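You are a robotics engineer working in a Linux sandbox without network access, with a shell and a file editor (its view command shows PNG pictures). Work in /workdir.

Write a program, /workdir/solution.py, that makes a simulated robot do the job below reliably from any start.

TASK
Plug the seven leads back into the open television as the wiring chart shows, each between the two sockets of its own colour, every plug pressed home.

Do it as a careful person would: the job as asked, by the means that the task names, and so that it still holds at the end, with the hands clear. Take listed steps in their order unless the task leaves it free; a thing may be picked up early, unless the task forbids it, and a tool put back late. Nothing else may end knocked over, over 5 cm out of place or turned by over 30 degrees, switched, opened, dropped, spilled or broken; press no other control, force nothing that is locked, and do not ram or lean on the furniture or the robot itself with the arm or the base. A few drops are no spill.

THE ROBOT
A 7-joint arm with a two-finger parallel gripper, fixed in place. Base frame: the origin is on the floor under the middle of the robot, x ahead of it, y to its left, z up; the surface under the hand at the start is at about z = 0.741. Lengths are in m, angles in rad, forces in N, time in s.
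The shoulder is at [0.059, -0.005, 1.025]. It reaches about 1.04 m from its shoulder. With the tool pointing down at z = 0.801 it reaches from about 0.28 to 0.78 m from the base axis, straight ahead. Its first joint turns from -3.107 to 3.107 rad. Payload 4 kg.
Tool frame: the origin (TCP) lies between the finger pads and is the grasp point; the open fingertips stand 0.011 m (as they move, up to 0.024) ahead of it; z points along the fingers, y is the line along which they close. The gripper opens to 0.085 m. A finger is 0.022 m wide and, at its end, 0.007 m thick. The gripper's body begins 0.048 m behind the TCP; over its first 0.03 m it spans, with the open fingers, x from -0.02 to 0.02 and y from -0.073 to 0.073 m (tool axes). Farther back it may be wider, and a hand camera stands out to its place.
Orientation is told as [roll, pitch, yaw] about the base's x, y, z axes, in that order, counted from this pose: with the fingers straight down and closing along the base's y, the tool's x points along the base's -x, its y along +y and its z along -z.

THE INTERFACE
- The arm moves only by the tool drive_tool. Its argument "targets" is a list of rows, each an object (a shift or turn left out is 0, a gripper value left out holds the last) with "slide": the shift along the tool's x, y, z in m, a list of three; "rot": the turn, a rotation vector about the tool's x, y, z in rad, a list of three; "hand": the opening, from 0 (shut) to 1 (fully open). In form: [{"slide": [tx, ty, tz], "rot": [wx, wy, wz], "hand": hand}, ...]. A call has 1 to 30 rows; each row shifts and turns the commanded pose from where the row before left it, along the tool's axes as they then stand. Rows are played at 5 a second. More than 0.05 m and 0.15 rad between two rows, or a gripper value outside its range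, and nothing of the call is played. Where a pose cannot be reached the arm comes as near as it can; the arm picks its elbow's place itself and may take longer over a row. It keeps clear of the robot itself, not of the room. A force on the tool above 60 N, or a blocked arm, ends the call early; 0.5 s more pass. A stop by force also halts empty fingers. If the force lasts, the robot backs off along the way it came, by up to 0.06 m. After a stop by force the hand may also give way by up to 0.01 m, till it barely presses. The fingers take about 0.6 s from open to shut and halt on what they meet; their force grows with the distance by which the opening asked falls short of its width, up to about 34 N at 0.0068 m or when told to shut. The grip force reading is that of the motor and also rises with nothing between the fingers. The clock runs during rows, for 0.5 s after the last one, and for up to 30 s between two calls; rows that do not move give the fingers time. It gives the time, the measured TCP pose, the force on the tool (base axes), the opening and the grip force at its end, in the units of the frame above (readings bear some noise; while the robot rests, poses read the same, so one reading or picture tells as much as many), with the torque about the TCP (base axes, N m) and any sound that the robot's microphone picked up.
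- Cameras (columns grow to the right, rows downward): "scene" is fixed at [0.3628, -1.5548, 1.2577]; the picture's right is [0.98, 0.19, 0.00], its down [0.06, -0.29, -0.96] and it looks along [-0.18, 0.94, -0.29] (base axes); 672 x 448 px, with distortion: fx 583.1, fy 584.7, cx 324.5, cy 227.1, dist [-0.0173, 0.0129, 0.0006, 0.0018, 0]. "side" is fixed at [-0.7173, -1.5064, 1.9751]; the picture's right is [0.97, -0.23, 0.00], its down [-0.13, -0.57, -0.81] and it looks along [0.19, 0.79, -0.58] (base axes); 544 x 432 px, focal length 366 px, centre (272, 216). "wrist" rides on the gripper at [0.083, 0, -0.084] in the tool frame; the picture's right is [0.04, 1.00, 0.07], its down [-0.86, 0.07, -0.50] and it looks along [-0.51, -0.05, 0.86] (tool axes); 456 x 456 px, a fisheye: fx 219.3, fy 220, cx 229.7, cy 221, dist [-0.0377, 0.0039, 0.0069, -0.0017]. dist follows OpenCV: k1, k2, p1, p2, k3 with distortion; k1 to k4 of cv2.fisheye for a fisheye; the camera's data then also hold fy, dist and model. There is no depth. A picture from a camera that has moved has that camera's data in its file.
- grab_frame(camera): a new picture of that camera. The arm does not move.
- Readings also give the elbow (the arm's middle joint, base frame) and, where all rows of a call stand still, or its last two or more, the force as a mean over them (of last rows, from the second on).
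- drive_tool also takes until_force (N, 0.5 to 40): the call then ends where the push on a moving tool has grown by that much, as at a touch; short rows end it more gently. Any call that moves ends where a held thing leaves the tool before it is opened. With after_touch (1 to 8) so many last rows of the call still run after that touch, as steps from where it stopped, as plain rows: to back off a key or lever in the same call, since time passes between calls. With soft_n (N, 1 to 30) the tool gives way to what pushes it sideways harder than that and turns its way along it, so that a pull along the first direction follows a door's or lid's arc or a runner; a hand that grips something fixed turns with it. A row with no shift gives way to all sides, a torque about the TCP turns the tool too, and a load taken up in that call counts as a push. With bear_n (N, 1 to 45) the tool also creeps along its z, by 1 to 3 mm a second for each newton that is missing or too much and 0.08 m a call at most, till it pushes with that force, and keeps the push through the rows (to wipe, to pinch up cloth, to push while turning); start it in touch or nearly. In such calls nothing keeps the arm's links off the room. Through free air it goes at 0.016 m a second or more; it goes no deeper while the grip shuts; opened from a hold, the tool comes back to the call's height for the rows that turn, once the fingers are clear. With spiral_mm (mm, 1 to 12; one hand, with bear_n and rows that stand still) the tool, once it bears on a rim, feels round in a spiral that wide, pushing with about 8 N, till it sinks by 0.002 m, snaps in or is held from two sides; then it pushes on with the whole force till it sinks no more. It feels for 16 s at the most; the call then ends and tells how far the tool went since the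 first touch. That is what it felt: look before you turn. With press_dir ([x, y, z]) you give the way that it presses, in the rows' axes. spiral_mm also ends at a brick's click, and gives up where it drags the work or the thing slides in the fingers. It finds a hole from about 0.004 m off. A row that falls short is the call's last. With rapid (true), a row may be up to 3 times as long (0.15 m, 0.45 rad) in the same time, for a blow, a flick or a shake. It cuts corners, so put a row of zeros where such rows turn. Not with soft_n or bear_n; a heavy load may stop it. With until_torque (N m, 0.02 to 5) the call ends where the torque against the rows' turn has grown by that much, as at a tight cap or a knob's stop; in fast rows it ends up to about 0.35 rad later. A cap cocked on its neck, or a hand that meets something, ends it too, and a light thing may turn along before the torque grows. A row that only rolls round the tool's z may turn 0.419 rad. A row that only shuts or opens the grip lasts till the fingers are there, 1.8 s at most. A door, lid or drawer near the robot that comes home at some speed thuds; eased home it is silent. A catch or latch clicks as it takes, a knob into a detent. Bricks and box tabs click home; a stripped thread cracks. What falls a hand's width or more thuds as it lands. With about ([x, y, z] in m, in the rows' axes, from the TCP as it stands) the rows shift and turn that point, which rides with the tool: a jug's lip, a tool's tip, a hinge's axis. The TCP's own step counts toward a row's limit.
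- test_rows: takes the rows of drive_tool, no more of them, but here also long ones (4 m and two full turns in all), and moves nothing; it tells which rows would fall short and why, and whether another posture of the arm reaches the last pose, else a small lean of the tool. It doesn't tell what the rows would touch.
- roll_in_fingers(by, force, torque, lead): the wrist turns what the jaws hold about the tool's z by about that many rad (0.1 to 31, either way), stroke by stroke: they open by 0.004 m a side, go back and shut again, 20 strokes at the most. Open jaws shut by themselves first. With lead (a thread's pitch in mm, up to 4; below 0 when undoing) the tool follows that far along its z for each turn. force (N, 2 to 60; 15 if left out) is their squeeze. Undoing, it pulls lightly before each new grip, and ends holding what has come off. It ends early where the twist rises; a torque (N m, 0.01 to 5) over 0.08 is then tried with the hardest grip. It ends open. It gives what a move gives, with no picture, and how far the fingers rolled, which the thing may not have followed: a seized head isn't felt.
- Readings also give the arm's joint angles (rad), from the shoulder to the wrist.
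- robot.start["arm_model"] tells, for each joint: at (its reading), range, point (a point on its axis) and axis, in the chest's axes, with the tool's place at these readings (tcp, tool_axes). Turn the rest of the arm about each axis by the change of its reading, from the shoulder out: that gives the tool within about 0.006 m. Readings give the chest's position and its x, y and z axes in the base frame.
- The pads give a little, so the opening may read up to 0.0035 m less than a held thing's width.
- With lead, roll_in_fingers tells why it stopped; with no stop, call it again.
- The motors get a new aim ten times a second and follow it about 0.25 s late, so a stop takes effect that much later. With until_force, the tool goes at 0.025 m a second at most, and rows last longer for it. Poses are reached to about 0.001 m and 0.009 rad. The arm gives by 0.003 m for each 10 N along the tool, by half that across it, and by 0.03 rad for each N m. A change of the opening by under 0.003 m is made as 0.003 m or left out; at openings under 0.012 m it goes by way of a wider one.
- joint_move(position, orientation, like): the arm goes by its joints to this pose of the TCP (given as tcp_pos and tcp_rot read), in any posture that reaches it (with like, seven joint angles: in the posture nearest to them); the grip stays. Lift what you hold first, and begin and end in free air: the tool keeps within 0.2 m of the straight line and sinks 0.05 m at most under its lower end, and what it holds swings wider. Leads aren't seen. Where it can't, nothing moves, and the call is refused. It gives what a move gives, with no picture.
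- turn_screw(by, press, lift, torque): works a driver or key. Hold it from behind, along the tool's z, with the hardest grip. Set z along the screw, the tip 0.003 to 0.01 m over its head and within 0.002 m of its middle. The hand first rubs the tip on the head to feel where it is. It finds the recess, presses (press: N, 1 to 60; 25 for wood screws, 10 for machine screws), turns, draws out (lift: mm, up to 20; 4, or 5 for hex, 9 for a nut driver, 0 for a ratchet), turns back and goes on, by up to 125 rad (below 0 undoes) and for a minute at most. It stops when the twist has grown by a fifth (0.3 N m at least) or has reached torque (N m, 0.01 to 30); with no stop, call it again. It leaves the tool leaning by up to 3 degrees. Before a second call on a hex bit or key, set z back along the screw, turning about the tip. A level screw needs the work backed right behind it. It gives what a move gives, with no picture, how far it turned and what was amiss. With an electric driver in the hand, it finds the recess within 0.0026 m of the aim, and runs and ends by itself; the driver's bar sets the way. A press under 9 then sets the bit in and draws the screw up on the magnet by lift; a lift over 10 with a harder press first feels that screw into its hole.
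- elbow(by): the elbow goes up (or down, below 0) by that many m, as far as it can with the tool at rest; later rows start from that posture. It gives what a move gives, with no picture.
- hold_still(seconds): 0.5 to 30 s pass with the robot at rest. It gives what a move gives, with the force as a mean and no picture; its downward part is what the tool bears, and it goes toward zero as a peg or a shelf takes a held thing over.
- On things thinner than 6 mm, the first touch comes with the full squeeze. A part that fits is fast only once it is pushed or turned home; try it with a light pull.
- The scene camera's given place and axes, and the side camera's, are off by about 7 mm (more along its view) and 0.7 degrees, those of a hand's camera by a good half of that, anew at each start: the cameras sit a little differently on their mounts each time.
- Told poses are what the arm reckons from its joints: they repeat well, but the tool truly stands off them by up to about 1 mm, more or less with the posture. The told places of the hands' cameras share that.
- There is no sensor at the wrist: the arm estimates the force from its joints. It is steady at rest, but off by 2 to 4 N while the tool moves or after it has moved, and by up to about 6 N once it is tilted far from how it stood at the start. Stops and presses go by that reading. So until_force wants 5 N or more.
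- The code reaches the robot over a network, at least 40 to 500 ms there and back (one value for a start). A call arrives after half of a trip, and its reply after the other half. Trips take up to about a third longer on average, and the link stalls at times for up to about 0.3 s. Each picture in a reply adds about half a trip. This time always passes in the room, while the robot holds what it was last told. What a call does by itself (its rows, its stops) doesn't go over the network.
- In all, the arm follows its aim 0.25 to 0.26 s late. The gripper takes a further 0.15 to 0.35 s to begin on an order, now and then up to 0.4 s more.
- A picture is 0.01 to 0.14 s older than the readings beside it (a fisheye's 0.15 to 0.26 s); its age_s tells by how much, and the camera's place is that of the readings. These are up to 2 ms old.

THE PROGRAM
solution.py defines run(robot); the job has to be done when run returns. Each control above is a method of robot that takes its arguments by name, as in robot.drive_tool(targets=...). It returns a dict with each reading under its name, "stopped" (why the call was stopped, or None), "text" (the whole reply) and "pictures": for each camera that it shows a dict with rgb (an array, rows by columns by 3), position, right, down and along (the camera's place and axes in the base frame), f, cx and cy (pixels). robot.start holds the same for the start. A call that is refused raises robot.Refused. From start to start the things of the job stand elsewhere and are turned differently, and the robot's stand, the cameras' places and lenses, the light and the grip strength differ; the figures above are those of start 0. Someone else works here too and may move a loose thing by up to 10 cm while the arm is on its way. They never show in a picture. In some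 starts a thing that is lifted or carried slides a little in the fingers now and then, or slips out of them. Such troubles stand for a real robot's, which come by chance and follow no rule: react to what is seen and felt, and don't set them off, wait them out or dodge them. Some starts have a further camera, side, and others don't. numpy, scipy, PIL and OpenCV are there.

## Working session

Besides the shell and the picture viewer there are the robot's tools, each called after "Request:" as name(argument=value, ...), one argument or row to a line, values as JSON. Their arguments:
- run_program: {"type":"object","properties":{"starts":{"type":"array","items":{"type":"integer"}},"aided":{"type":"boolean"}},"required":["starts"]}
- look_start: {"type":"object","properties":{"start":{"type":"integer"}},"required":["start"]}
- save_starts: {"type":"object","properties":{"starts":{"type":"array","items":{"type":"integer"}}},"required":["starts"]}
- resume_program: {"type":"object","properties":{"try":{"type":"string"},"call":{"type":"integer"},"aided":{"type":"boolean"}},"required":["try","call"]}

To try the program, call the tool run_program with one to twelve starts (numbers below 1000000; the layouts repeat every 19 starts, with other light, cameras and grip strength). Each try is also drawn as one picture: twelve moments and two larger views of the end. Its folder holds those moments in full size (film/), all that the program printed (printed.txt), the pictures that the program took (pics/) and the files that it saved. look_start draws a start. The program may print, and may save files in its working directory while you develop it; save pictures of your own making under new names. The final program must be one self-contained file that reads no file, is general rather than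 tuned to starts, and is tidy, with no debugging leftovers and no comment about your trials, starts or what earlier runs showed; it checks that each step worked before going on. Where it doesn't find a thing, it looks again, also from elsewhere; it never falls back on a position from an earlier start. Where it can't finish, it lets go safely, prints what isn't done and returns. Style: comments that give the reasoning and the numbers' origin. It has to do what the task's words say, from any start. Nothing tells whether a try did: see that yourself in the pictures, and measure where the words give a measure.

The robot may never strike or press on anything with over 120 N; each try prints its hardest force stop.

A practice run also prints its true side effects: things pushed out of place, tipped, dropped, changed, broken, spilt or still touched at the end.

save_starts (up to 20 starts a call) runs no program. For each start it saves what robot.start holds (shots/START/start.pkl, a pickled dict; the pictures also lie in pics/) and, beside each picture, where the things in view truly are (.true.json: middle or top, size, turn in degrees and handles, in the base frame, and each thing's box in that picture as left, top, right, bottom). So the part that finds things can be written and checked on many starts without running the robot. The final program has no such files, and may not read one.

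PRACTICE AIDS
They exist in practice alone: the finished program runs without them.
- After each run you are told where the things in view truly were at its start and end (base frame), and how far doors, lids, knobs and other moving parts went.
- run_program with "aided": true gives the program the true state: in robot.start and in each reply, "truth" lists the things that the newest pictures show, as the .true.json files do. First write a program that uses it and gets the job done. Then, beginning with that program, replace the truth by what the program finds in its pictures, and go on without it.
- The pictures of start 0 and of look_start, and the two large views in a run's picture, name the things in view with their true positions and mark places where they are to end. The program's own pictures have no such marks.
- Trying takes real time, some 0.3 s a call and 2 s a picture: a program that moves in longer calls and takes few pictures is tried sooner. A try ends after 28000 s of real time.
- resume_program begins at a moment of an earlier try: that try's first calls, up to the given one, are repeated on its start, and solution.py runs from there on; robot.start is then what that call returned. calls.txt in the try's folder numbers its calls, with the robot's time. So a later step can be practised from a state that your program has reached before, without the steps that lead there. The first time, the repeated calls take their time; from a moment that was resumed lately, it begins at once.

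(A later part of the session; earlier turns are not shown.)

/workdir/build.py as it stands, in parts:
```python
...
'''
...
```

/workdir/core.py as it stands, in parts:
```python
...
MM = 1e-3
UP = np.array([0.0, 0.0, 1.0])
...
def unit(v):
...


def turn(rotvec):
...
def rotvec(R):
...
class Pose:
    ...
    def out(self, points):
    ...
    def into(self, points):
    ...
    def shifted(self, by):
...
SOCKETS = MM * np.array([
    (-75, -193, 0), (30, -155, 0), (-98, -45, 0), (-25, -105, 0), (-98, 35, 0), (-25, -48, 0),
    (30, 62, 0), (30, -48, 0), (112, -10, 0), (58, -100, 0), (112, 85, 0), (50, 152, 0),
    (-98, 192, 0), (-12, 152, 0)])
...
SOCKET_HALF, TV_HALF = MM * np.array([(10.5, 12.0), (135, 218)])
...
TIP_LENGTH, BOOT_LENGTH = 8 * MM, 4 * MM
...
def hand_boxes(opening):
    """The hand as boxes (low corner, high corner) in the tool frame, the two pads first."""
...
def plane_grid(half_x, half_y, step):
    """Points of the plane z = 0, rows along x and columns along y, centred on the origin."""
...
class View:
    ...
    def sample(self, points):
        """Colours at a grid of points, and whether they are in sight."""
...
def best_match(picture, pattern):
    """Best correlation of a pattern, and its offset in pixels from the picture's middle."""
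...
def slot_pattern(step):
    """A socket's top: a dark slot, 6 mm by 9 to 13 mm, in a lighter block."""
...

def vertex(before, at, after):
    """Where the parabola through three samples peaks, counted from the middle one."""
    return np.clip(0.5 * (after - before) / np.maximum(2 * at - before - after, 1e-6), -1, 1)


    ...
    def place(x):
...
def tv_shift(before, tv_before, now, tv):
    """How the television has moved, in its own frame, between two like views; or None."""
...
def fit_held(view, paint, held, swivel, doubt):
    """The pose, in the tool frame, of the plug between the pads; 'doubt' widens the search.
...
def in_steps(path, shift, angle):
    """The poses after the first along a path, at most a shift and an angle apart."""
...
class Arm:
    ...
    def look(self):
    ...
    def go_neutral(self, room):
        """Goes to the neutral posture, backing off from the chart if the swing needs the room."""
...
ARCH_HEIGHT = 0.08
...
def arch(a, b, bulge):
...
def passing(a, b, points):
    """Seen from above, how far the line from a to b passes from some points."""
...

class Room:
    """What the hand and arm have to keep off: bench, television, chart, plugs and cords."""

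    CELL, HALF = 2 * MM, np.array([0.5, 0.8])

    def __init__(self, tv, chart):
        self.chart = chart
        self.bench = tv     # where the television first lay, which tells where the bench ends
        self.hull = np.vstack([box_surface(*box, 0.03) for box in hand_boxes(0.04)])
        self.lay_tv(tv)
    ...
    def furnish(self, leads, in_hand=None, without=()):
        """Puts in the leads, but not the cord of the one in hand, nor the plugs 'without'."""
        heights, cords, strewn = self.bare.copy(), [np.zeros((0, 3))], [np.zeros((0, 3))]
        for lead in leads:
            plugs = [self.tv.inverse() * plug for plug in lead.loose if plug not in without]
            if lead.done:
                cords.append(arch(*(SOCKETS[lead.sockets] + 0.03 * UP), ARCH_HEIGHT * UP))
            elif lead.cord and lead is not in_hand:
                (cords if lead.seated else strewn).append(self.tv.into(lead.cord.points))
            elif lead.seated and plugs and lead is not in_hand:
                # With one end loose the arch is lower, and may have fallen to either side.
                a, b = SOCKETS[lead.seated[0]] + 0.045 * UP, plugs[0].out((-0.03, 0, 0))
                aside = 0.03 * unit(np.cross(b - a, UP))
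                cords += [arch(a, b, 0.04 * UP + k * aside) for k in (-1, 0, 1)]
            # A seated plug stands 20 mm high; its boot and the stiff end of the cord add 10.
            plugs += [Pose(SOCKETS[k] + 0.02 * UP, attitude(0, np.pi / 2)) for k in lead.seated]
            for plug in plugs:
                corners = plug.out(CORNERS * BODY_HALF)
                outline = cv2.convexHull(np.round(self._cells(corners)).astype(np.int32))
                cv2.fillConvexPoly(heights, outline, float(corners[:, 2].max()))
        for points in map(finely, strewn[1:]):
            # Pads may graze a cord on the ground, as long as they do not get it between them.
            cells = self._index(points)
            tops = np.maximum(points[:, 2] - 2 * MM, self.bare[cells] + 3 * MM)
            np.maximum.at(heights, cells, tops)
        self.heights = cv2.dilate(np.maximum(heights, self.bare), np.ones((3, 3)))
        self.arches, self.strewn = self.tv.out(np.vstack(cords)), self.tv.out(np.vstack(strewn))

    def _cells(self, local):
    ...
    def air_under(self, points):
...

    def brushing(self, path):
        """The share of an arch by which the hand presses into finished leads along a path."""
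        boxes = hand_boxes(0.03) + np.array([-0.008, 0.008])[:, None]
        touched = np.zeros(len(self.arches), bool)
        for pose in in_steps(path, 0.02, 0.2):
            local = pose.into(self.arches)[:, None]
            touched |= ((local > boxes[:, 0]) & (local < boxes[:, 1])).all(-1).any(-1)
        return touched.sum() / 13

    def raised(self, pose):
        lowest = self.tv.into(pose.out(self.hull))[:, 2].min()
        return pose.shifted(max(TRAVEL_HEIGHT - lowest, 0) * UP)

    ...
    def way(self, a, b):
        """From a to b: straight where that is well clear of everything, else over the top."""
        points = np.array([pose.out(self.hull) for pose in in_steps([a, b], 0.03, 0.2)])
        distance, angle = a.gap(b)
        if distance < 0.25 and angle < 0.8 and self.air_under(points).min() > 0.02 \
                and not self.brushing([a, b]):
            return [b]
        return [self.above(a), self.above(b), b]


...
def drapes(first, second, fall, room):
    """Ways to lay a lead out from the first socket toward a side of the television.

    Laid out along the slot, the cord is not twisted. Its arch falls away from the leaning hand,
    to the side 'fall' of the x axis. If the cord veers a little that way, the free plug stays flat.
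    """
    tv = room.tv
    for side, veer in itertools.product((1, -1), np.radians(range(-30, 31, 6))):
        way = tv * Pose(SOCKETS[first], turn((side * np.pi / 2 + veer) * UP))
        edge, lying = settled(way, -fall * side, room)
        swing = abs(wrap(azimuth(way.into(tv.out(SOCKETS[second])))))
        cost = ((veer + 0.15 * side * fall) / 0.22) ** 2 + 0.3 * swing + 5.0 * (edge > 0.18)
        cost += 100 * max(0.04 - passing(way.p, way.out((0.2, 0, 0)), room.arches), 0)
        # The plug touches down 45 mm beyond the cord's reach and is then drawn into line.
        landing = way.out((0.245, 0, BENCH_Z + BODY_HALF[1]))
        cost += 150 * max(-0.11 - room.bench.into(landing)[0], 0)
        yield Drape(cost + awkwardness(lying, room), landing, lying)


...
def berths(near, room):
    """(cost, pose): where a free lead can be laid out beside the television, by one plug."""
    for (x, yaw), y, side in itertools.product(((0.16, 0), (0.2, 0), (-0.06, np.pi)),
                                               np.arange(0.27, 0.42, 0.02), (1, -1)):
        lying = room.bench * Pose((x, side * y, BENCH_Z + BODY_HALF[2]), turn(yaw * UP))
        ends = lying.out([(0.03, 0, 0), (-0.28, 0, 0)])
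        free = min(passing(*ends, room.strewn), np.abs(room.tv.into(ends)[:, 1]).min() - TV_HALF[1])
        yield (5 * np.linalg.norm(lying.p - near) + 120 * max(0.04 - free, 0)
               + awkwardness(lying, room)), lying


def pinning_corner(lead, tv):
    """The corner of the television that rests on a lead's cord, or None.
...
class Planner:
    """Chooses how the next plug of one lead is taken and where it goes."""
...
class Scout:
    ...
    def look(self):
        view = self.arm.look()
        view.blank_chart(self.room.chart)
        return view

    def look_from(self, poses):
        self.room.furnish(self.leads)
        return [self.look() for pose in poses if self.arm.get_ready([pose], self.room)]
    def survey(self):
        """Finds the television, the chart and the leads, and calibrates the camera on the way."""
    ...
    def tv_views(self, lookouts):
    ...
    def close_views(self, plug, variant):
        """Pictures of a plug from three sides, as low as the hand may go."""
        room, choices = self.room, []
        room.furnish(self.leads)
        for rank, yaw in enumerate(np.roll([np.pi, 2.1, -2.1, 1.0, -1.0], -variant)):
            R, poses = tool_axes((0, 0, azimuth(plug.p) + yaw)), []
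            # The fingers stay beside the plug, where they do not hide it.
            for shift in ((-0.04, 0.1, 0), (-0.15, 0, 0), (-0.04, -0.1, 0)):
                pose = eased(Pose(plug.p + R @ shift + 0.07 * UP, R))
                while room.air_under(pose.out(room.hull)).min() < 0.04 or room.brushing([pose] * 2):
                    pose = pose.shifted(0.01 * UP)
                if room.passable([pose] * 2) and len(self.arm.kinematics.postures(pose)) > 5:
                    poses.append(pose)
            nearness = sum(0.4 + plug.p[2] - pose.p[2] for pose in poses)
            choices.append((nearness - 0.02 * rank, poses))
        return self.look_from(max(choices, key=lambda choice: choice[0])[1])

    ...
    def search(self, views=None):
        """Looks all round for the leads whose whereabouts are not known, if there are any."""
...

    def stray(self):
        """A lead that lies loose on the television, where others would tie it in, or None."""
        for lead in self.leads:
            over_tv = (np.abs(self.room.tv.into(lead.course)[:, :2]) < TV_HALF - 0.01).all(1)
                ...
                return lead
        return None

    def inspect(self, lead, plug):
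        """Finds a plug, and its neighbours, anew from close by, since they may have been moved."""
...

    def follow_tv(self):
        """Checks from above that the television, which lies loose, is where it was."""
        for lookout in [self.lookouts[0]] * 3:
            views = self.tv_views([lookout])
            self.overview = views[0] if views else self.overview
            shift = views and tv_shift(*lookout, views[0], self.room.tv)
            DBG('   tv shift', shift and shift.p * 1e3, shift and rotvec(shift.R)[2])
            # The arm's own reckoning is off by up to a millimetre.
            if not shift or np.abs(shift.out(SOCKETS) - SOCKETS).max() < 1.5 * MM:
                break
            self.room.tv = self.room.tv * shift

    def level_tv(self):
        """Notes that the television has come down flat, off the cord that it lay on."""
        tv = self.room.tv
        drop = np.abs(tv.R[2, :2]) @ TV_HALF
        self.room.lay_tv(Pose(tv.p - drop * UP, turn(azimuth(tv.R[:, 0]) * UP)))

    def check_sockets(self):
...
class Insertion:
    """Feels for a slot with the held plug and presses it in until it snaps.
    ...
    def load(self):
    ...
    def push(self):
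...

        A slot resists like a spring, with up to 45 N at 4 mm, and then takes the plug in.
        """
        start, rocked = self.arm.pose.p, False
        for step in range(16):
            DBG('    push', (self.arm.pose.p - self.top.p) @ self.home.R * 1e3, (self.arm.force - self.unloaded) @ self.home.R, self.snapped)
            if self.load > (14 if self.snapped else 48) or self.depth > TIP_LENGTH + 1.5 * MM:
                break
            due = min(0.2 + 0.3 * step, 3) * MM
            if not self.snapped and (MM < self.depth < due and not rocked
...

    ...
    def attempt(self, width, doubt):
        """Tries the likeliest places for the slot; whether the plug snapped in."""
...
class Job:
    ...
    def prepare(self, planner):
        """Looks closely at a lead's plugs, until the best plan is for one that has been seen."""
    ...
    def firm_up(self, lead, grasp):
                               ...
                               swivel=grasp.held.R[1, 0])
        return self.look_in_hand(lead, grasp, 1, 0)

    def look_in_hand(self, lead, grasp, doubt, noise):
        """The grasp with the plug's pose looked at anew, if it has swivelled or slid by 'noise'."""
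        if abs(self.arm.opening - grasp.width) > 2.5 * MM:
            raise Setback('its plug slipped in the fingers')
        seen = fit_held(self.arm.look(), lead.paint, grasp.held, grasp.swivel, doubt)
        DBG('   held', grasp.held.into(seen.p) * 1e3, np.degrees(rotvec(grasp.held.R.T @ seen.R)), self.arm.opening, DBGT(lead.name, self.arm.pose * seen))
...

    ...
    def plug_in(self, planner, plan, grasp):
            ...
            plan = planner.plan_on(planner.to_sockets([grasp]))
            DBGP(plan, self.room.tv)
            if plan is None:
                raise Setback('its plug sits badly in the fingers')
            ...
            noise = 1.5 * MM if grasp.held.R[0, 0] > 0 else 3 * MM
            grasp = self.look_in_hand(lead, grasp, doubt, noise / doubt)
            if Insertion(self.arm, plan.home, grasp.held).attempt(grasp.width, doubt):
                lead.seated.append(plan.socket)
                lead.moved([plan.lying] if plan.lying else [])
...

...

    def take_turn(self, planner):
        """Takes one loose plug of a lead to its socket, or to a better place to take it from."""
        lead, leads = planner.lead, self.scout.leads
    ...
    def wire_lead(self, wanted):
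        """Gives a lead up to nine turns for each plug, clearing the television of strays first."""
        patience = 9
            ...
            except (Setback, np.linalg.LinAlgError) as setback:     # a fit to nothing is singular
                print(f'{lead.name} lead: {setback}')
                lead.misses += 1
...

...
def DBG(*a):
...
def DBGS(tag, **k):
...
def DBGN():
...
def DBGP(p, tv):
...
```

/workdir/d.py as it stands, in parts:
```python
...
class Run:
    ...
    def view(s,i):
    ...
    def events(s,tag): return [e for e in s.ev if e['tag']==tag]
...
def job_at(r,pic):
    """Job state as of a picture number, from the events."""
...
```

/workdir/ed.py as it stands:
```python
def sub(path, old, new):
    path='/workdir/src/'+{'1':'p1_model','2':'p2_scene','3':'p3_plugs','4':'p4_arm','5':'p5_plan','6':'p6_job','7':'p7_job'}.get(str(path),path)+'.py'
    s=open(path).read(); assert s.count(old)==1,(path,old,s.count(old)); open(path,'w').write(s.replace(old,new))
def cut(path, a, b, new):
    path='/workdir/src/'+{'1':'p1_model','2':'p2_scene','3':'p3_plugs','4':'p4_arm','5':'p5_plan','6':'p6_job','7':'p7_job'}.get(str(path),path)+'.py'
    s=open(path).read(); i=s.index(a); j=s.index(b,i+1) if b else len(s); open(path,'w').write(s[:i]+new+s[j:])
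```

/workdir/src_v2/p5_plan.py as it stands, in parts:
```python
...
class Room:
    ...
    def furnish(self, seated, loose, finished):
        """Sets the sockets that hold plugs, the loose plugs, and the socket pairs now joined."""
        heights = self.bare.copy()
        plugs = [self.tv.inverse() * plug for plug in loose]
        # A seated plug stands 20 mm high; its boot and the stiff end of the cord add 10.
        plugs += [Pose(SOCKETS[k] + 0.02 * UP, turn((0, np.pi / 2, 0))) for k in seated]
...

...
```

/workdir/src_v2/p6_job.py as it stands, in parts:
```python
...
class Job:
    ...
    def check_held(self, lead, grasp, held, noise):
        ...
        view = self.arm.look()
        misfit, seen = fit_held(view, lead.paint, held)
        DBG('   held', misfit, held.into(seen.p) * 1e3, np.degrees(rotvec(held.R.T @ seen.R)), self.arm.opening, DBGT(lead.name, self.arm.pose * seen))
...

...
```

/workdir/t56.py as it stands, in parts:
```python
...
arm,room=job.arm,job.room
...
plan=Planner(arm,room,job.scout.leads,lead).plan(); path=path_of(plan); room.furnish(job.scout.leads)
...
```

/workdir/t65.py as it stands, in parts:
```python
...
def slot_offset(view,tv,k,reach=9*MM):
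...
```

```bash
cd /workdir; export OMP_NUM_THREADS=1 OPENBLAS_NUM_THREADS=1; python3 - <<'E'
import numpy as np
np.set_printoptions(suppress=True,linewidth=150,precision=2)
A=np.load('v/hover.npy')
G=A[(A[:,3]>0.85)]
print(len(A),len(G),(G[:,2]==0).sum(),np.isnan(G[:,7]).sum(), np.isnan(A[:,7]).sum())
s=np.hypot(G[:,4],G[:,5])
for lo,hi in ((0,1),(1,1.5),(1.5,2),(2,3),(3,20)):
    H=G[(s>=lo)&(s<hi)]; ok=~np.isnan(H[:,7]); K=H[ok]
    print(lo,hi,len(H),'fail',(~ok).sum(),[np.hypot(*(K[:,7:]-f*K[:,4:6]).T).mean().round(2) for f in (0,0.5,0.75,1)])
print(G[s>=2.5])
E
grep -h -B3 -A3 'True$' runs/033_start*/printed.txt | grep push | sed -E 's/ +/ /g' | sed -n 1,70p
```

```text
413 219 1 16 35
0 1 104 fail 3 [np.float64(0.67), np.float64(0.68), np.float64(0.72), np.float64(0.77)]
1 1.5 62 fail 2 [np.float64(0.65), np.float64(0.64), np.float64(0.79), np.float64(0.99)]
1.5 2 26 fail 5 [np.float64(0.84), np.float64(0.79), np.float64(0.98), np.float64(1.27)]
2 3 18 fail 3 [np.float64(1.71), np.float64(1.18), np.float64(1.06), np.float64(1.16)]
3 20 9 fail 3 [np.float64(2.1), np.float64(1.22), np.float64(1.27), np.float64(1.63)]
[[111.     3.     1.     0.97  -2.5   -0.5    1.    -0.19   0.02]
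 [118.     6.     1.     0.95  -2.5    1.     1.    -2.6    0.88]
 [118.    11.     1.     0.96  -2.5    1.     1.    -1.66   2.6 ]
 [118.     2.     1.     0.95   2.5   -3.     1.     2.04  -2.84]
 [118.     6.     1.     0.94  -3.     0.     1.      nan    nan]
 [118.     6.     1.     0.95  -3.     0.     1.      nan    nan]
 [118.     6.     1.     0.95  -2.5    0.     1.     0.35   0.44]
 [118.    11.     1.     0.97   2.     1.5    1.      nan    nan]
 [118.    13.     1.     0.91  -0.5    3.     1.    -0.54   3.65]
 [ 55.    11.     1.     0.97  -3.5    0.5    1.    -1.53  -0.22]
 [ 55.    10.     1.     0.97   2.5    2.     1.     1.63   0.83]
 [ 61.     6.     1.     0.94  -2.5    0.     1.      nan    nan]
 [ 70.    10.     1.     0.93  -3.     0.5    1.    -1.91  -0.46]
 [ 76.     6.     1.     0.93  -3.5   -0.5    1.      nan    nan]
 [ 76.    11.     1.     0.95  -2.5    1.     1.    -1.99   1.  ]
 [ 76.    10.     1.     0.97  -2.5    1.     1.    -2.3    1.24]
 [ 76.    12.     1.     0.86  -2.5   -0.5    1.    -2.27   0.16]
 [ 99.     7.     1.     0.94  -3.5   -0.5    1.     0.08   0.03]]
 push [ 3.61 -0.2 -0.4 ] [-15.7 -0.38 -1.48] False
 push [ 3.71 -0.28 -0.28] [-19.7 1.07 -1.88] False
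 push [ 3.81 -0.18 -0.3 ] [-24.1 -1.13 -0.73] False
 push [ 8.21 -0.34 -0.06] [-19.5 -1.2 -0.5] True
 push [ 1.78 0.06 -0.78] [-12.6 -1.07 -0.32] False
 push [ 2.28 -0.04 -0.76] [-16.1 -0.55 -0.83] False
 push [ 3.38 -0.12 -0.64] [-17.9 -0.79 -1.5 ] False
 push [ 7.48 -0.3 -1.01] [-14.6 -1.22 0.43] True
 push [ 2.31 -0.23 -0.07] [-10.4 1.05 -0.94] False
 push [ 3.71 0.24 -0.27] [-13.5 1.19 -1.28] False
 push [6.11 0.3 0.03] [-12. -0.28 -0.98] False
 push [7.81 0.2 0.05] [-12. -0.19 -1.51] True
 push [7.91 0.22 0.15] [-17.7 -0.27 0.54] True
 push [ 2.59 0.75 -0.79] [-11. 0.71 0.08] False
 push [ 3.79 0.63 -0.87] [-14.5 0.42 0.14] False
 push [ 5.79 0.83 -0.92] [-13.1 0.15 0.81] False
 push [ 7.99 0.66 -0.78] [-12.6 0.32 0.16] True
 push [ 7.99 0.54 -0.86] [-18.2 -0.19 0.68] True
 push [ 2.21 -0.14 -0.36] [-7.39 0.14 -2.9 ] False
 push [ 3.21 -0.24 -0.34] [-10. 0.04 -1.86] False
 push [ 4.31 -0.26 -0.43] [-12.7 0.3 -2.12] False
 push [ 7.61 -0.32 -0.21] [-9.8 -0.15 -1.82] True
 push [ 8.31 -0.38 -0.5 ] [-10.9 -0.28 -0.47] True
 push [ 8.31 -0.36 -0.41] [-14.9 0.05 -0.85] True
 push [ 4.59 0.3 -0.04] [-18. 0.01 1.66] False
 push [5.99 0.19 0.39] [-20.6 -0.3 0.2] False
 push [6.19 0.19 0.39] [-23.6 -0.06 2.4 ] False
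 push [10.39 0.07 0.3 ] [-17.6 -1.57 -1.08] True
 push [2.49 0.3 0.15] [-13.29 -1.12 3.11] False
 push [4.09 0.2 0.17] [-15.09 0.23 3.24] False
 push [4.19 0.24 0.37] [-17.7 0.01 2.17] False
 push [ 7.89 -0.07 0.32] [-13.2 0.23 1.2 ] True
 push [ 8.29 -0.16 0.34] [-18.3 -0.17 2.31] True
 push [ 1.61 -0.1 0.61] [-15.1 -0.01 -1.15] False
 push [ 3.31 -0.19 0.22] [-16.1 0.25 -0.38] False
 push [ 3.51 -0.17 0.32] [-20.7 -0.04 -0.84] False
 push [ 7.11 -0.15 0.43] [-16.9 -0.55 -0.32] True
 push [ 2.31 -0.81 0.47] [-13.1 -1.35 -2.71] False
 push [ 4.01 -0.83 0.38] [-13. -1.4 -0.45] False
 push [ 6.41 -0.77 0.17] [-12.4 -1.52 -0.02] False
 push [ 8.11 -0.81 0.48] [-14.6 -1.38 -0.87] True
 push [2.89 0.48 0.41] [-10.9 1.68 2.84] False
 push [3.79 1.09 0.39] [-12.8 1.07 1.34] False
 push [5.99 0.97 0.31] [-12.5 2.58 1.23] False
 push [7.39 1.13 0.07] [-13.6 0.73 1.2 ] True
 push [ 7.39 1.11 -0.03] [-17.1 0.81 2.11] True
 push [2.41 0.14 0.55] [-10.2 -0.64 -0.7 ] False
 push [ 3.31 -0.06 0.59] [-12. -0.16 1.13] False
 push [ 4.91 -0.04 0.69] [-13.1 -0.5 -1.55] False
 push [ 6.91 -0.08 0.5 ] [-11.9 0.37 0.72] True
 push [8.31 0.05 0.68] [-14.8 0.23 -0.99] True
 push [2.21 0.06 0.04] [-16.1 -1.12 -0.11] False
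 push [4.01 0.12 0.34] [-17.4 -0.93 -2.19] False
 push [4.01 0.1 0.24] [-21.1 -0.98 -0.96] False
 push [8.01 0.08 0.15] [-17.4 -1.42 -0.56] True
 push [ 2.31 -0.3 0.45] [-6.4 -0.02 -1.13] False
 push [ 3.31 -0.23 0.33] [-9. -0.25 -2.31] False
 push [ 4.11 -0.31 0.45] [-11.69 0.12 -3.51] False
 push [ 6.91 -0.33 0.36] [-9. -0.05 -0.82] True
 push [ 8.21 -0.27 0.15] [-10.8 0.46 -0.83] True
 push [ 8.31 -0.25 0.24] [-14.8 0.64 -1.48] True
 push [ 3.19 -0.04 -1.14] [-14. -1.46 1.44] False
 push [ 3.39 0.09 -0.96] [-19.1 -1.33 0.61] False
 push [ 6.29 0.18 -0.58] [-17.2 -2.47 -0.49] False
 push [ 7.99 0.12 -0.87] [-18.4 -2.1 0.86] True
 push [3.61 0.05 0.22] [-18.7 1.81 -0.02] False
 push [3.61 0.01 0.32] [-23. 2.23 -0.31] False
 push [6.51 0.23 0.3 ] [-20.2 0.36 -0.44] False
 push [8.21 0.23 0.3 ] [-23.6 -0.57 -1.11] True
 push [ 3.61 0.07 -0.21] [-11.5 -2. -2.13] False
```

```bash
cd /workdir; export OMP_NUM_THREADS=1 OPENBLAS_NUM_THREADS=1; python3 - <<'E'
from ed import *
# 1. fans
sub(5,'''        heights, cords, strewn = self.bare.copy(), [np.zeros((0, 3))], [np.zeros((0, 3))]
''','''        heights = self.bare.copy()
        cords, fans, strewn = ([np.zeros((0, 3))] for _ in range(3))
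''')
sub(5,'''                cords.append(arch(*(SOCKETS[lead.sockets] + 0.03 * UP), ARCH_HEIGHT * UP))
''','''                a, b = SOCKETS[lead.sockets] + 0.03 * UP
                cords.append(arch(a, b, ARCH_HEIGHT * UP))
                fans += [arch(a, b, ARCH_HEIGHT * turn(lean * unit(b - a)) @ UP)
                         for lean in np.radians(range(-75, 76, 15))]
''')
sub(5,'''        self.arches, self.strewn = self.tv.out(np.vstack(cords)), self.tv.out(np.vstack(strewn))
''','''        self.arches, self.fans, self.strewn = (
            self.tv.out(np.vstack(points)) for points in (cords, fans, strewn))
''')
cut(5,'''    def brushing(self, path):''','''    def raised(self, pose):''','''    def brushing(self, path):
        """The share of an arch by which the hand presses into finished leads along a path."""
        return swept(self.arches, hand_boxes(0.03), path) / 13

    def entangling(self, path):
        """Whether the hand may catch a lead along a path. A twisted arch leans far to either
        side, and only the smooth pads are sure to slip out of it.
        """
        return self.brushing(path) or swept(self.fans, hand_boxes(0.03)[2:], path)

''')
sub(5,'''class Room:
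''','''def swept(points, boxes, path):
    """How many of the points come within 8 mm of some of the hand's boxes along a path."""
    touched = np.zeros(len(points), bool)
    for pose in in_steps(path, 0.02, 0.2):
        local = pose.into(points)[:, None]
        touched |= ((local > boxes[:, 0] - 0.008) & (local < boxes[:, 1] + 0.008)).all(-1).any(-1)
    return touched.sum()


class Room:
''')
sub(5,'''                and not self.brushing([a, b]):''','''                and not self.entangling([a, b]):''')
sub(6,'''                while room.air_under(pose.out(room.hull)).min() < 0.04 or room.brushing([pose] * 2):
''','''                while (room.air_under(pose.out(room.hull)).min() < 0.04
                       or room.entangling([pose] * 2)):
''')
# 2. press home
sub(7,'''        A slot resists like a spring, with up to 45 N at 4 mm, and then takes the plug in.
        """
        start, rocked = self.arm.pose.p, False
''','''        A slot resists like a spring, with up to 45 N at 4 mm, and then takes the plug in. The snap
        comes a millimetre short of home, so the push goes on until it is harder than before.
        """
        start, rocked, hardest = self.arm.pose.p, False, 14
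''')
sub(7,'''            if self.load > (14 if self.snapped else 48) or self.depth > TIP_LENGTH + 1.5 * MM:
                break
''','''            if not self.snapped:
                hardest = max(hardest, self.load)
            if self.load > min(hardest + 1, 48) or self.depth > TIP_LENGTH + 2 * MM:
                break
''')
# 3. sockets
sub(2,'''def vertex(before, at, after):''','''def slot_offset(view, tv, socket):
    """How far off its place a slot shows from close by, less the 1.2 mm that the camera errs.

    Under glare, or with a plug in the way, it is no good match and is taken to be in its place.
    """
    step = 0.5 * MM
    rgb, _ = view.sample(tv.out(SOCKETS[socket] + plane_grid(17 * MM, 19 * MM, step)))
    likeness, pixels = best_match(rgb.max(-1), slot_pattern(step))
    offset = tv.R[:, :2] @ pixels * step * (likeness > 0.85)
    return unit(offset) * max(np.linalg.norm(offset) - 1.2 * MM, 0)


def vertex(before, at, after):''')
sub(7,'''        return self.look_in_hand(lead, grasp, 1, 0)

    def look_in_hand(self, lead, grasp, doubt, noise):
        """The grasp with the plug's pose looked at anew, if it has swivelled or slid by 'noise'."""
''','''        return self.as_seen(self.arm.look(), lead, grasp, 1, 0)

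    def as_seen(self, view, lead, grasp, doubt, noise):
        """The grasp with the plug's pose fitted anew, if it has swivelled or slid by 'noise'."""
''')
sub(7,'''fit_held(self.arm.look(), lead.paint''','''fit_held(view, lead.paint''')
sub(7,'''            grasp = self.look_in_hand(lead, grasp, doubt, noise / doubt)
            if Insertion(self.arm, plan.home, grasp.held).attempt(grasp.width, doubt):
''','''            view = self.arm.look()
            grasp = self.as_seen(view, lead, grasp, doubt, noise / doubt)
            home = plan.home.shifted(slot_offset(view, self.room.tv, plan.socket))
            DBG('   slot off', (home.p - plan.home.p) @ self.room.tv.R * 1e3)
            if Insertion(self.arm, home, grasp.held).attempt(grasp.width, doubt):
''')
cut(6,'''    def follow_tv(self):''','''    def level_tv(self):''','''    def follow_tv(self):
        """Checks from above that the television, which lies loose, is where it was."""
        for glance in range(4):
            views = self.tv_views(self.lookouts[:1])
            self.overview = views[0] if views else self.overview
            shift = views and tv_shift(*self.lookouts[0], views[0], self.room.tv)
            DBG('   tv shift', shift and shift.p * 1e3, shift and rotvec(shift.R)[2], self.arm.joints)
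            # The arm's own reckoning is off by up to a millimetre.
            if not shift or np.abs(shift.out(SOCKETS) - SOCKETS).max() < 1.5 * MM:
                break
            if glance:
                self.room.tv = self.room.tv * shift
            else:
                # With the wrist flipped it errs otherwise, so a shift is measured from the
                # same posture as in the survey.
                self.arm.go_neutral(self.room)

''')
E
cat d.py | head -80; cat t63.py | head -50; cat t56.py | head -40
```

```text
from core import *
import pickle,sys,time,os
from mont import mont
np.set_printoptions(precision=4,suppress=True,linewidth=200)
def loadv(run,m=np.zeros(6)):
    L=pickle.load(open(run+'/log.pkl','rb')); vs=[]
    for d in L:
        if 'wrist' not in d['pictures']: vs.append(None); continue
        v=View(d['pictures']['wrist'],Pose(d['state']['tcp_pos'],tool_axes(d['state']['tcp_rot'])),d['state']['grip_width'],m); v.truth=d.get('truth'); vs.append(v)
    return vs
def u8(a): return np.clip(a,0,255).astype(np.uint8).copy()
def overlay(v,pose,paint,half=55,sc=1.5,place=None):
    c=CloseUp(v,pose.p if place is None else place,paint); im=cv2.resize(u8(c.sharp[100-half:100+half,100-half:100+half,:3]),None,fx=sc,fy=sc,interpolation=cv2.INTER_CUBIC)
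    for mid,h in ((0,BODY_HALF),(TIP_MIDDLE,paint.tip_half)):
        q=(c.project(pose.p[None],pose.R[None],mid+CORNERS*h)[0]-(100-half)+0.5)*sc-0.5
        eye=pose.into(c.eye)-mid; vis=((eye[FACE_AXES]*FACE_SIDES-h[FACE_AXES])>0).any(1)
        for (i,j),w in zip(EDGES,vis):
            if w: cv2.line(im,(q[i]*16).astype(int),(q[j]*16).astype(int),(255,0,255),1,cv2.LINE_AA,4)
    return im
def ypr(P):
    a=Rotation.from_matrix(P.R).as_euler('ZYX',degrees=True); a[2]=(a[2]+45)%180-45; return np.round(a,1)
def scene(s):
    p,R,m,cp,cR,col=pickle.load(open('v/scenes.pkl','rb'))[s]; vs=loadv(f'runs/007_start{s}',m); tv=Pose(p,R)
    for v in vs: v.blank_chart(Pose(cp,cR))
    b=bench_tint(vs,tv); P={n:Paint(n,{k:c[1] for k,c in col.items()},b) for n in COLOURS}
    return tv,m,Pose(cp,cR),col,P,vs
import glob
def unp(x):
    if isinstance(x,(tuple,list)) and len(x)==3 and isinstance(x[0],str) and x[0]=='Pose': return Pose(x[1],x[2])
    if isinstance(x,(list,tuple)): return [unp(y) for y in x]
    if isinstance(x,dict): return {k:unp(v) for k,v in x.items()}
    return x
class Run:
    def __init__(s,name):
        s.name=name; s.dir='runs/'+name; s.L=pickle.load(open(s.dir+'/log.pkl','rb')); s.ev=[unp(e) for e in s.L['events']]
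        s.files=sorted(glob.glob(s.dir+'/pics/*_wrist.png'),key=lambda f:int(os.path.basename(f).split('_')[0]))[1:]
        e=s.ev[0]; s.tv,s.chart,s.mount,s.wiring,s.bench=e['tv'],e['chart'],e['mount'],e['wiring'],e['bench']; s.P={}
    def paint(s,n):
        if n not in s.P: s.P[n]=Paint(n,{k:c[1] for k,c in s.wiring.items()},s.bench)
        return s.P[n]
    def rgb(s,i): return cv2.imread(s.files[i])[...,::-1]
    def view(s,i):
        d=s.L['pics'][i]; v=View(dict(d['pictures']['wrist'],rgb=s.rgb(i)),Pose(d['state']['tcp_pos'],tool_axes(d['state']['tcp_rot'])),d['state']['grip_width'],s.mount)
        v.truth=d['truth']; return v
    def truth(s,i,name,pose):
        T=[t for t in s.L['pics'][i]['truth'] or [] if t['name']==name+' plug']
        return min(T,key=lambda t:np.linalg.norm(t['centre']-pose.p)) if T else None
    def events(s,tag): return [e for e in s.ev if e['tag']==tag]
def lab(im,t):
    im=u8(im); cv2.putText(im,t,(2,12),cv2.FONT_HERSHEY_SIMPLEX,0.45,(255,255,255),1,cv2.LINE_AA); return im
class FakeRobot:
    Refused=Exception
    def __init__(s,start): s.start=start
def job_at(r,pic):
    """Job state as of a picture number, from the events."""
    job=Job(FakeRobot(r.L['start'])); job.arm.mount=r.mount; sc=job.scout; sc.room=Room(r.tv,r.chart)
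    job.arm.state=dict(r.L['start'],**r.L['pics'][pic]['state'])
    sc.leads=[Lead(n,list(p),None) for n,(p,_) in r.wiring.items()]; L={l.name:l for l in sc.leads}
    for e in r.ev:
        if e['pic']>pic: break
        if e['tag']=='press': sock=int(np.linalg.norm(sc.room.tv.out(SOCKETS)-e['home'].p,axis=1).argmin())
        if e['tag']=='pushed' and e['snapped']:
            l=[l for l in sc.leads if sock in l.sockets][0]; l.seated=list(set(l.seated+[sock])); l.loose=[]
        if e['tag']=='inspect': L[e['name']].seated=list(e['seated']); L[e['name']].loose=list(e['found'])
        if e['tag']=='state':
            sc.room=Room(e['tv'],r.chart)
            for n,(se,lo,mi) in e['leads'].items(): L[n].seated,L[n].loose,L[n].misses=list(se),list(lo),mi
    return job,L
def why(job,lead):
    room=job.room; P=Planner(job.arm,room,job.scout.leads,lead); firm,rough=[],[]
    for plug in lead.loose:
        room.furnish(P.leads,lead,[plug]); firm+=grasps(plug,room,job.arm.kinematics.spans); rough+=hauls(plug,room)
        print(' plug',plug.p,(room.tv.into(plug.p)*1e3).round(),DBGypr(room.tv.inverse()*plug))
    room.furnish(P.leads,lead,lead.loose)
    f=lambda G:[(round(float(g.cost),1),round(g.width*1e3),round(np.degrees(np.arctan2(g.held.R[0,0],g.held.R[2,0])))) for g in G]
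    print(' firm',f(firm),'rough',f(rough))
    c=collections.defaultdict(list)
    for p in P.to_sockets(firm):
        path=path_of(p); key=(f([p.grasp])[0][2],tuple((-path[-2].R[:,2]@room.tv.R)[:2].round(1).tolist()),int(p.socket))
        if room.hand_clearance(path[-2],p.grasp.width+0.01)[1]<0.003: w='end'
import glob,re,collections
S=collections.defaultdict(list); W=collections.Counter()
for f in sorted(glob.glob('runs/02[07]_*/printed.txt')+glob.glob('runs/03[03]_*/printed.txt')):
    T=re.split(r'^== ',open(f).read(),flags=re.M)[1:]; by=collections.defaultdict(list)
    for t in T:
        n,k=t.split()[:2]; m=re.findall(r'plan [\d.]+ plug \[(.*?)\] (\w+) \[(.*?)\] w (\d+).*?lying (None|\[.*?\])',t); j=lambda x:','.join(x.strip('[]').split())
        by[n,k].append(((j(m[-1][2]),j(m[-1][4])) if m else None,re.findall('lead: (.*)',t)))
    for (n,k),v in by.items():
        if k=='1' and (n,'0') in by:
            S[n,by[n,'0'][-1][0]].append(len(v))
            if n=='red' and v[0][1]: W[by[n,'0'][-1][0],v[0][1][0]]+=1
for k in sorted(S,key=str):
    if len(S[k])>2: print(k,''.join(map(str,sorted(S[k]))))
print(W)
from d import *
import core
core.DBG=lambda *a:None
r=Run(sys.argv[1]); pic=int(sys.argv[2]); job,L=job_at(r,pic); lead=L[sys.argv[3]]
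for l in L.values(): l.paint=r.paint(l.name)
arm,room=job.arm,job.room
print('pose',arm.pose.p,arm.pose.R[:,2],arm.joints,'loose',[p.p for p in lead.loose])
plan=Planner(arm,room,job.scout.leads,lead).plan(); path=path_of(plan); room.furnish(job.scout.leads)
print('path0',path[0].p,path[0].R[:,2])
def sim_follow(path,pace=1,guard=None):
    q=arm.joints[None]
    for pose in in_steps([arm.pose]+path,0.01,0.03): q,_=arm.kinematics.step(q,pose)
    arm.state=dict(arm.state,**{'tcp_pos':path[-1].p,'tcp_rot':tool_rpy(path[-1].R),'joint angles':q[0]})
    print(' follow ->',path[-1].p,q[0],guard); return True
def sim_joint(pose,q):
    arm.state=dict(arm.state,**{'tcp_pos':pose.p,'tcp_rot':tool_rpy(pose.R),'joint angles':np.array(q)}); print(' joint ->',pose.p,np.array(q)); return True
arm.follow=sim_follow; arm.move_joints=sim_joint
cp=arm.change_posture
def change(q,room):
    p,R=arm.kinematics.forward(np.linspace(arm.joints,q,12))[:2]; sw=list(map(Pose,p,R))
    print(' change',np.round(q,2),'lack',room.raised(arm.pose).gap(arm.pose)[0].round(3),'chart',np.array([room.off_chart(s.out(room.hull)).min() for s in sw]).round(2))
    return cp(q,room)
arm.change_posture=change
print(arm.get_ready(path,room))
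```

```bash
cd /workdir; export OMP_NUM_THREADS=1 OPENBLAS_NUM_THREADS=1; python3 - <<'E'
from ed import *
sub(7,'for step in range(16):','for step in range(20):')
E
python3 build.py; cat > t67.py <<'E'
"""Distance from the planned lying place to other free leads, against the second plug's turns."""
from d import *
import re
rows=[]
for d in sorted(glob.glob('runs/02[07]_start*')+glob.glob('runs/03[03]_start*')):
    r=Run(d[5:]); S=r.events('state'); T=re.split(r'^== ',open(d+'/printed.txt').read(),flags=re.M)[1:]; k=0; last={}; cnt=collections.Counter()
    for t in T:
        n,se=t.split()[:2]; cnt[n,se]+=1
        m=re.findall(r'plan [\d.-]+ plug \[(.*?)\] (\w+) \[(.*?)\] w (\d+).*?lying (None|\[.*?\])',t)
        if not m: continue
        e=S[k]; k+=1
        if se=='0' and m[-1][4]!='None' and 'cords' in e:
            ly=np.array(m[-1][4].strip('[]').split(),float)[:2]; best=999
            for o,(s,lo,mi) in e['leads'].items():
                if o==n or s: continue
                pts=[p.p for p in lo]+(list(e['cords'][o][0]) if e['cords'][o] else [])
                if pts: best=min(best,np.linalg.norm(e['tv'].into(np.array(pts))[:,:2]*1e3-ly,axis=1).min())
            last[n]=(best,','.join(m[-1][2].split()))
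    assert k==len(S),(d,k,len(S))
    for n,(b,s) in last.items(): rows.append((d[5:],n,s,b,cnt[n,'1']))
B=np.array([(x[3],x[4]) for x in rows])
for lo,hi in ((0,20),(20,30),(30,40),(40,50),(50,70),(70,100),(100,9999)):
    H=B[(B[:,0]>=lo)&(B[:,0]<hi),1]; print(lo,hi,len(H),H.mean().round(2) if len(H) else '',np.bincount(H.astype(int)))
print([(x[0],x[1],x[2],int(x[3]),x[4]) for x in rows if x[3]<50])
print([(x[0],x[1],x[2],int(x[3]),x[4]) for x in rows if x[4]>2])
E
python3 t67.py
```

```text
Traceback (most recent call last):
  File "/workdir/t67.py", line 6, in <module>
    r=Run(d[5:]); S=r.events('state'); T=re.split(r'^== ',open(d+'/printed.txt').read(),flags=re.M)[1:]; k=0; last={}; cnt=collections.Counter()
  File "/workdir/d.py", line 35, in __init__
    s.name=name; s.dir='runs/'+name; s.L=pickle.load(open(s.dir+'/log.pkl','rb')); s.ev=[unp(e) for e in s.L['events']]
                                                     ~~~~^^^^^^^^^^^^^^^^^^^^^^^
FileNotFoundError: [Errno 2] No such file or directory: 'runs/020_start39/log.pkl'
```

```bash
cd /workdir; export OMP_NUM_THREADS=1 OPENBLAS_NUM_THREADS=1; sed -i "s|^    r=Run(d\[5:\]); S=|    if not os.path.exists(d+'/log.pkl'): continue\n    r=Run(d[5:]); S=|" t67.py; python3 t67.py
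```

```text
0 20 13 1.31 [0 9 4]
20 30 16 2.94 [ 0 12  1  0  2  0  0  0  0  0  0  0  0  0  0  0  0  0  0  0  0  0  0  0  0  1]
30 40 23 1.13 [ 0 20  3]
40 50 15 1.2 [ 0 13  1  1]
50 70 57 1.3 [ 0 47  6  2  1  1]
70 100 39 1.31 [ 0 32  3  3  1]
100 9999 103 1.31 [ 1 87  8  2  3  1  0  0  0  1]
[('020_start27', 'green', '-25,-48', 41, 1), ('020_start27', 'yellow', '-25,-105', 45, 1), ('020_start27', 'red', '30,62', 34, 1), ('020_start27', 'pink', '50,152', 46, 1), ('020_start28', 'red', '30,62', 21, 1), ('020_start28', 'pink', '50,152', 31, 1), ('020_start29', 'green', '-25,-48', 15, 1), ('020_start29', 'pink', '50,152', 29, 4), ('020_start30', 'green', '-25,-48', 42, 1), ('020_start30', 'yellow', '-98,-45', 23, 1), ('020_start30', 'pink', '50,152', 37, 1), ('020_start32', 'red', '30,62', 15, 2), ('020_start35', 'green', '-25,-48', 21, 1), ('020_start35', 'pink', '50,152', 30, 1), ('020_start36', 'red', '30,62', 11, 1), ('020_start38', 'green', '-25,-48', 34, 1), ('020_start38', 'pink', '50,152', 47, 1), ('020_start42', 'red', '30,62', 24, 1), ('020_start43', 'red', '30,62', 10, 1), ('020_start45', 'red', '30,62', 22, 1), ('020_start45', 'pink', '50,152', 37, 1), ('027_start100', 'red', '30,62', 8, 1), ('027_start106', 'green', '-25,-48', 41, 1), ('027_start106', 'yellow', '-98,-45', 24, 2), ('027_start106', 'pink', '50,152', 37, 1), ('027_start107', 'green', '-25,-48', 47, 2), ('027_start107', 'yellow', '-25,-105', 35, 1), ('027_start107', 'red', '30,62', 24, 1), ('027_start107', 'pink', '50,152', 42, 1), ('027_start111', 'green', '-25,-48', 21, 1), ('027_start111', 'pink', '50,152', 32, 1), ('027_start112', 'red', '30,62', 22, 25), ('027_start112', 'pink', '50,152', 39, 1), ('027_start113', 'red', '30,62', 31, 1), ('027_start113', 'pink', '50,152', 22, 1), ('027_start114',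 'green', '-25,-48', 35, 1), ('027_start115', 'green', '-25,-48', 33, 2), ('027_start115', 'red', '30,62', 48, 1), ('027_start115', 'pink', '50,152', 34, 1), ('027_start116', 'green', '-25,-48', 47, 1), ('027_start116', 'red', '30,62', 18, 1), ('027_start116', 'pink', '50,152', 46, 1), ('027_start117', 'green', '-25,-48', 19, 1), ('027_start117', 'pink', '50,152', 6, 1), ('027_start118', 'pink', '112,85', 37, 1), ('027_start39', 'green', '-25,-48', 33, 2), ('030_start118', 'yellow', '-25,-105', 46, 1), ('030_start54', 'green', '-25,-48', 21, 1), ('030_start54', 'pink', '50,152', 31, 1), ('030_start55', 'red', '30,62', 12, 2), ('030_start67', 'green', '-25,-48', 14, 2), ('030_start67', 'red', '30,62', 31, 1), ('030_start67', 'pink', '50,152', 29, 1), ('030_start70', 'red', '30,62', 15, 2), ('030_start73', 'green', '-25,-48', 21, 4), ('030_start73', 'pink', '50,152', 15, 1), ('030_start74', 'red', '30,62', 12, 1), ('030_start76', 'green', '-25,-48', 34, 1), ('030_start76', 'pink', '50,152', 33, 1), ('033_start120', 'green', '-25,-48', 40, 1), ('033_start120', 'pink', '50,152', 38, 2), ('033_start126', 'green', '-25,-48', 48, 3), ('033_start126', 'yellow', '-25,-105', 33, 1), ('033_start126', 'red', '30,62', 24, 1), ('033_start126', 'pink', '50,152', 42, 1), ('033_start130', 'green', '-25,-48', 21, 1), ('033_start130', 'pink', '50,152', 32, 1)]
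[('020_start29', 'red', '30,-48', 66, 3), ('020_start29', 'pink', '50,152', 29, 4), ('020_start30', 'red', '30,-48', 62, 3), ('020_start32', 'green', '-25,-48', 63, 5), ('020_start35', 'red', '30,-48', 108, 3), ('020_start36', 'blue', '58,-100', 95, 4), ('020_start42', 'brown', '-12,152', 624, 4), ('027_start112', 'red', '30,62', 22, 25), ('027_start112', 'brown', '-98,192', 679, 3), ('027_start114', 'red', '30,-48', 89, 3), ('027_start118', 'red', '30,-48', 76, 3), ('030_start61', 'red', '30,-48', 67, 4), ('030_start70', 'blue', '112,-10', 225, 5), ('030_start73', 'green', '-25,-48', 21, 4), ('030_start73', 'red', '30,-48', 112, 4), ('030_start76', 'red', '30,-48', 88, 3), ('030_start99', 'brown', '-12,152', 621, 4), ('033_start120', 'red', '30,-48', 103, 9), ('033_start126', 'green', '-25,-48', 48, 3)]
```

```bash
cd /workdir; export OMP_NUM_THREADS=1 OPENBLAS_NUM_THREADS=1; python3 - <<'E'
from ed import *
sub(5,'''        cost += 100 * max(0.04 - passing(way.p, way.out((0.2, 0, 0)), room.arches), 0)
        # The plug touches''','''        # From far in, the free plug may stay on the television, so the outer socket goes first.
        cost += 4.0 * (edge > max(0.165, TV_HALF[1] - abs(SOCKETS[second, 1])))
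        cost += 100 * max(0.04 - passing(way.p, way.out((0.2, 0, 0)), room.arches), 0)
        # The plug touches''')
sub(5,'''    """(cost, pose): where a free lead can be laid out beside the television, by one plug."""
''','''    """(cost, pose): where a free lead can be laid out beside the television, by one plug.

    The first 4 cm of the bench are where the other leads' second plugs will lie.
    """
''')
sub(5,'''        free = min(passing(*ends, room.strewn), np.abs(room.tv.into(ends)[:, 1]).min() - TV_HALF[1])
''','''        beside = np.abs(room.tv.into(ends)[:, 1]).min() - TV_HALF[1]
        free = min(passing(*ends, room.strewn), beside - 0.04)
''')
cut(6,'''    def stray(self):''','''    def inspect(self, lead, plug):''','''    def movable(self, patience):
        """The leads that lie quite free, and have had fewer turns than this."""
        return [lead for lead in self.leads if not lead.seated and lead.misses < patience
                and pinning_corner(lead, self.room.tv) is None]

    def stray(self):
        """A lead that lies loose on the television, where others would tie it in, or None."""
        for lead in self.movable(4):
            if (np.abs(self.room.tv.into(lead.course)[:, :2]) < TV_HALF - 0.01).all(1).sum() > 2:
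                return lead
        return None

    def blocker(self, lead, lying):
        """Another lead on which this one's free plug would come to lie, or None.

        That only matters where the hand has little room anyway: against the television's edge,
        with finished leads about.
        """
        cramped = (abs(self.room.tv.into(lying.p)[1]) < TV_HALF[1] + 0.04
                   and any(other.done for other in self.leads))
        for other in self.movable(2):
            if cramped and other is not lead and passing(lying.p, lying.p, other.course) < 0.03:
                return other
        return None

''')
cut(7,'''    def take_turn(self, planner):''','''        DBGP(plan, self.room.tv)
        DBGS('state\'''','''    def carry_out(self, planner, plan):
        """Takes a plug, brings it to its place and lets go of it, whatever happens on the way."""
        lead, leads = planner.lead, self.scout.leads
''')
cut(7,'''    def wire_lead(self, wanted):''','''            if len(wanted.seated) > seated:''','''    def take_turn(self, lead, only_aside):
        """Takes one loose plug of a lead to its socket, or to a better place to take it from."""
        planner = Planner(self.arm, self.room, self.scout.leads, lead, only_aside)
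        try:
            plan = self.prepare(planner)
            first_plug = plan.socket is not None and plan.lying
            blocker = first_plug and self.scout.blocker(lead, plan.lying)
            if blocker:
                DBG('   blocker', blocker.name)
                self.take_turn(blocker, True)
            else:
                self.carry_out(planner, plan)
        except (Setback, np.linalg.LinAlgError) as setback:     # a fit to nothing is singular
            print(f'{lead.name} lead: {setback}')
            lead.misses += 1

    def wire_lead(self, wanted):
        """Gives a lead up to nine turns for each plug, clearing the television of strays first."""
        patience = 9
        while patience and self.turns_left and not wanted.done:
            self.turns_left -= 1
            patience, seated = patience - 1, len(wanted.seated)
            DBG('==', wanted.name, len(wanted.seated), 't', self.arm.state['time_s'], DBGN())
            self.scout.follow_tv()
            self.scout.search()
            lead = self.scout.stray() or wanted
            self.take_turn(lead, lead is not wanted)
''')
sub(7,'''self.turns_left = 42    # three for each plug;''','''self.turns_left = 56    # four for each plug;''')
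E
python3 build.py; python3 build.py final; python3 lint.py; awk 'length>100' solution.py
cat > t68.py <<'E'
"""Heights of the close views with and without the fans."""
from d import *
import core
core.DBG=lambda *a:None
out=[]
for name in sys.argv[1:]:
    r=Run(name)
    for e in r.events('state'):
        job,L=job_at(r,e['pic']); sc=job.scout
        ins=[x for x in r.events('inspect') if x['pic']<=e['pic']][-1]
        if not ins['found'] or not any(l.done for l in sc.leads): continue
        plug=ins['found'][0]; sc.look_from=lambda poses:poses; L[ins['name']].loose=[]
        t=time.time(); a=sc.close_views(plug,0); dt=time.time()-t
        sc.room.entangling=sc.room.brushing; b=sc.close_views(plug,0)
        f=lambda P:[int((p.p[2]-plug.p[2])*1e3) for p in P]
        if f(a)!=f(b): print(name,ins['name'],len(ins['seated']),(sc.room.tv.into(plug.p)*1e3).round(),f(b),f(a),round(dt,2))
E
python3 t68.py 033_start120 030_start73
```

```text
unused def run
unused global run
033_start120 red 1 [86. 74. -5.] [70, 110, 70] [70, 130, 70] 0.22
033_start120 red 1 [87. 88. -5.] [69, 69, 69] [69, 120, 69] 0.22
033_start120 brown 0 [107. 278. -34.] [89, 89, 69] [89, 69, 69] 0.2
030_start73 red 1 [68. 51.  3.] [70, 70, 70] [100, 70, 70] 0.21
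030_start73 blue 1 [ -16. -264.  -31.] [69, 99, 89] [69, 69, 69] 0.21
```

```bash
cd /workdir; export OMP_NUM_THREADS=1 OPENBLAS_NUM_THREADS=1; cat t53.py; cat t62.py | head -40; python3 t53.py 034_start139 | tail -30; cat runs/034_start139/printed.txt | tail
```

```text
from t52 import *
run=sys.argv[1]
F=sorted(glob.glob(f'runs/{run}/pics/*_wrist.png'),key=lambda f:int(os.path.basename(f).split('_')[0]))
V=jv(run,range(len(F))); tv0,m=calibrate(V[2:8],find_tv(V[:2],NOMINAL_HEIGHT)); tv=tv0
for i,v in enumerate(V):
    v.camera=v.told.nudged(m); g=v.tool.gap(V[2].tool)
    if g[0]<0.08 and g[1]<0.2:
        sh=tv_shift(V[2],tv0,v,tv0); print(i,os.path.basename(F[i]),sh and ((sh.p*1e3).round(1),np.degrees(rotvec(sh.R)[2]).round(2)))
import glob,re,collections
for f in sorted(glob.glob('runs/02[07]_*/printed.txt')+glob.glob('runs/03[03]_*/printed.txt')):
    T=re.split(r'^== ',open(f).read(),flags=re.M)[1:]; by=collections.defaultdict(list)
    for t in T:
        n,k=t.split()[:2]; m=re.search(r'plan [\d.]+ plug \[(.*?)\] (\w+) \[(.*?)\] w (\d+).*?lying (None|\[.*?\])',t)
        s=re.search(r'seen \w+ \d+ .*\] \[ *(-?\d+) +(-?\d+) +(-?\d+)\]',t)
        j=lambda x:','.join(x.strip('[]').split())
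        by[n,k].append((f"({j(m[1])}{'@'+s[1] if s else ''}){'G' if m[2]=='GROUND' else 'S'}{m[4]}>{j(m[3])}"+('' if m[5]=='None' else ' L'+j(m[5])) if m else '-')+('!' if 'lead:' in t else ''))
    for (n,k),v in by.items():
        if k=='1' and (len(v)>2): print(f[5:-12],n,by[n,'0'][-1] if (n,'0') in by else '','|',' '.join(v[:8]))
2 009_wrist.png (array([ 0., -0.,  0.]), np.float64(-0.0))
13 055_wrist.png (array([-0.1, -0.2,  0. ]), np.float64(-0.0))
21 114_wrist.png (array([-0. , -0.4,  0. ]), np.float64(0.02))
22 117_wrist.png (array([-0.2, -0.1,  0. ]), np.float64(0.02))
38 210_wrist.png (array([ 0. , -0.4,  0. ]), np.float64(-0.02))
46 270_wrist.png (array([ 0.1, -0.1,  0. ]), np.float64(-0.0))
54 331_wrist.png (array([ 0.1, -0. ,  0. ]), np.float64(-0.02))
62 388_wrist.png (array([ 0.1, -0.2,  0. ]), np.float64(-0.04))
63 391_wrist.png (array([ 0.2, -0. ,  0. ]), np.float64(-0.03))
79 474_wrist.png (array([ 0.2, -0.2,  0. ]), np.float64(-0.01))
87 539_wrist.png (array([ 0.2, -0. ,  0. ]), np.float64(-0.02))
94 568_wrist.png (array([ 0.2, -0.4,  0. ]), np.float64(-0.03))
102 618_wrist.png (array([ 0.3, -0.2,  0. ]), np.float64(-0.03))
110 670_wrist.png (array([ 0.1, -0.1,  0. ]), np.float64(0.0))
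111 673_wrist.png (array([ 0.2, -0.1,  0. ]), np.float64(-0.0))
127 763_wrist.png (array([ 0.1, -0. ,  0. ]), np.float64(-0.04))
128 766_wrist.png (array([ 0.1, -0.1,  0. ]), np.float64(-0.05))
144 830_wrist.png (array([41.8, 40.1,  0. ]), np.float64(-2.47))
145 833_wrist.png (array([41.2, 39.8,  0. ]), np.float64(-2.43))
153 890_wrist.png (array([41.2, 39.5,  0. ]), np.float64(-2.45))
160 931_wrist.png (array([41. , 39.5,  0. ]), np.float64(-2.37))
168 988_wrist.png (array([41.3, 39.6,  0. ]), np.float64(-2.43))
176 1054_wrist.png (array([41.3, 39.5,  0. ]), np.float64(-2.47))
184 1088_wrist.png (array([41.6, 39.7,  0. ]), np.float64(-2.45))
192 1139_wrist.png (array([41.2, 39.3,  0. ]), np.float64(-2.45))
193 1142_wrist.png (array([41.3, 39.5,  0. ]), np.float64(-2.39))
blue lead: its plug went out of sight
brown lead: the fingers missed it
white lead: the fingers missed it
All seven leads are plugged in.
```

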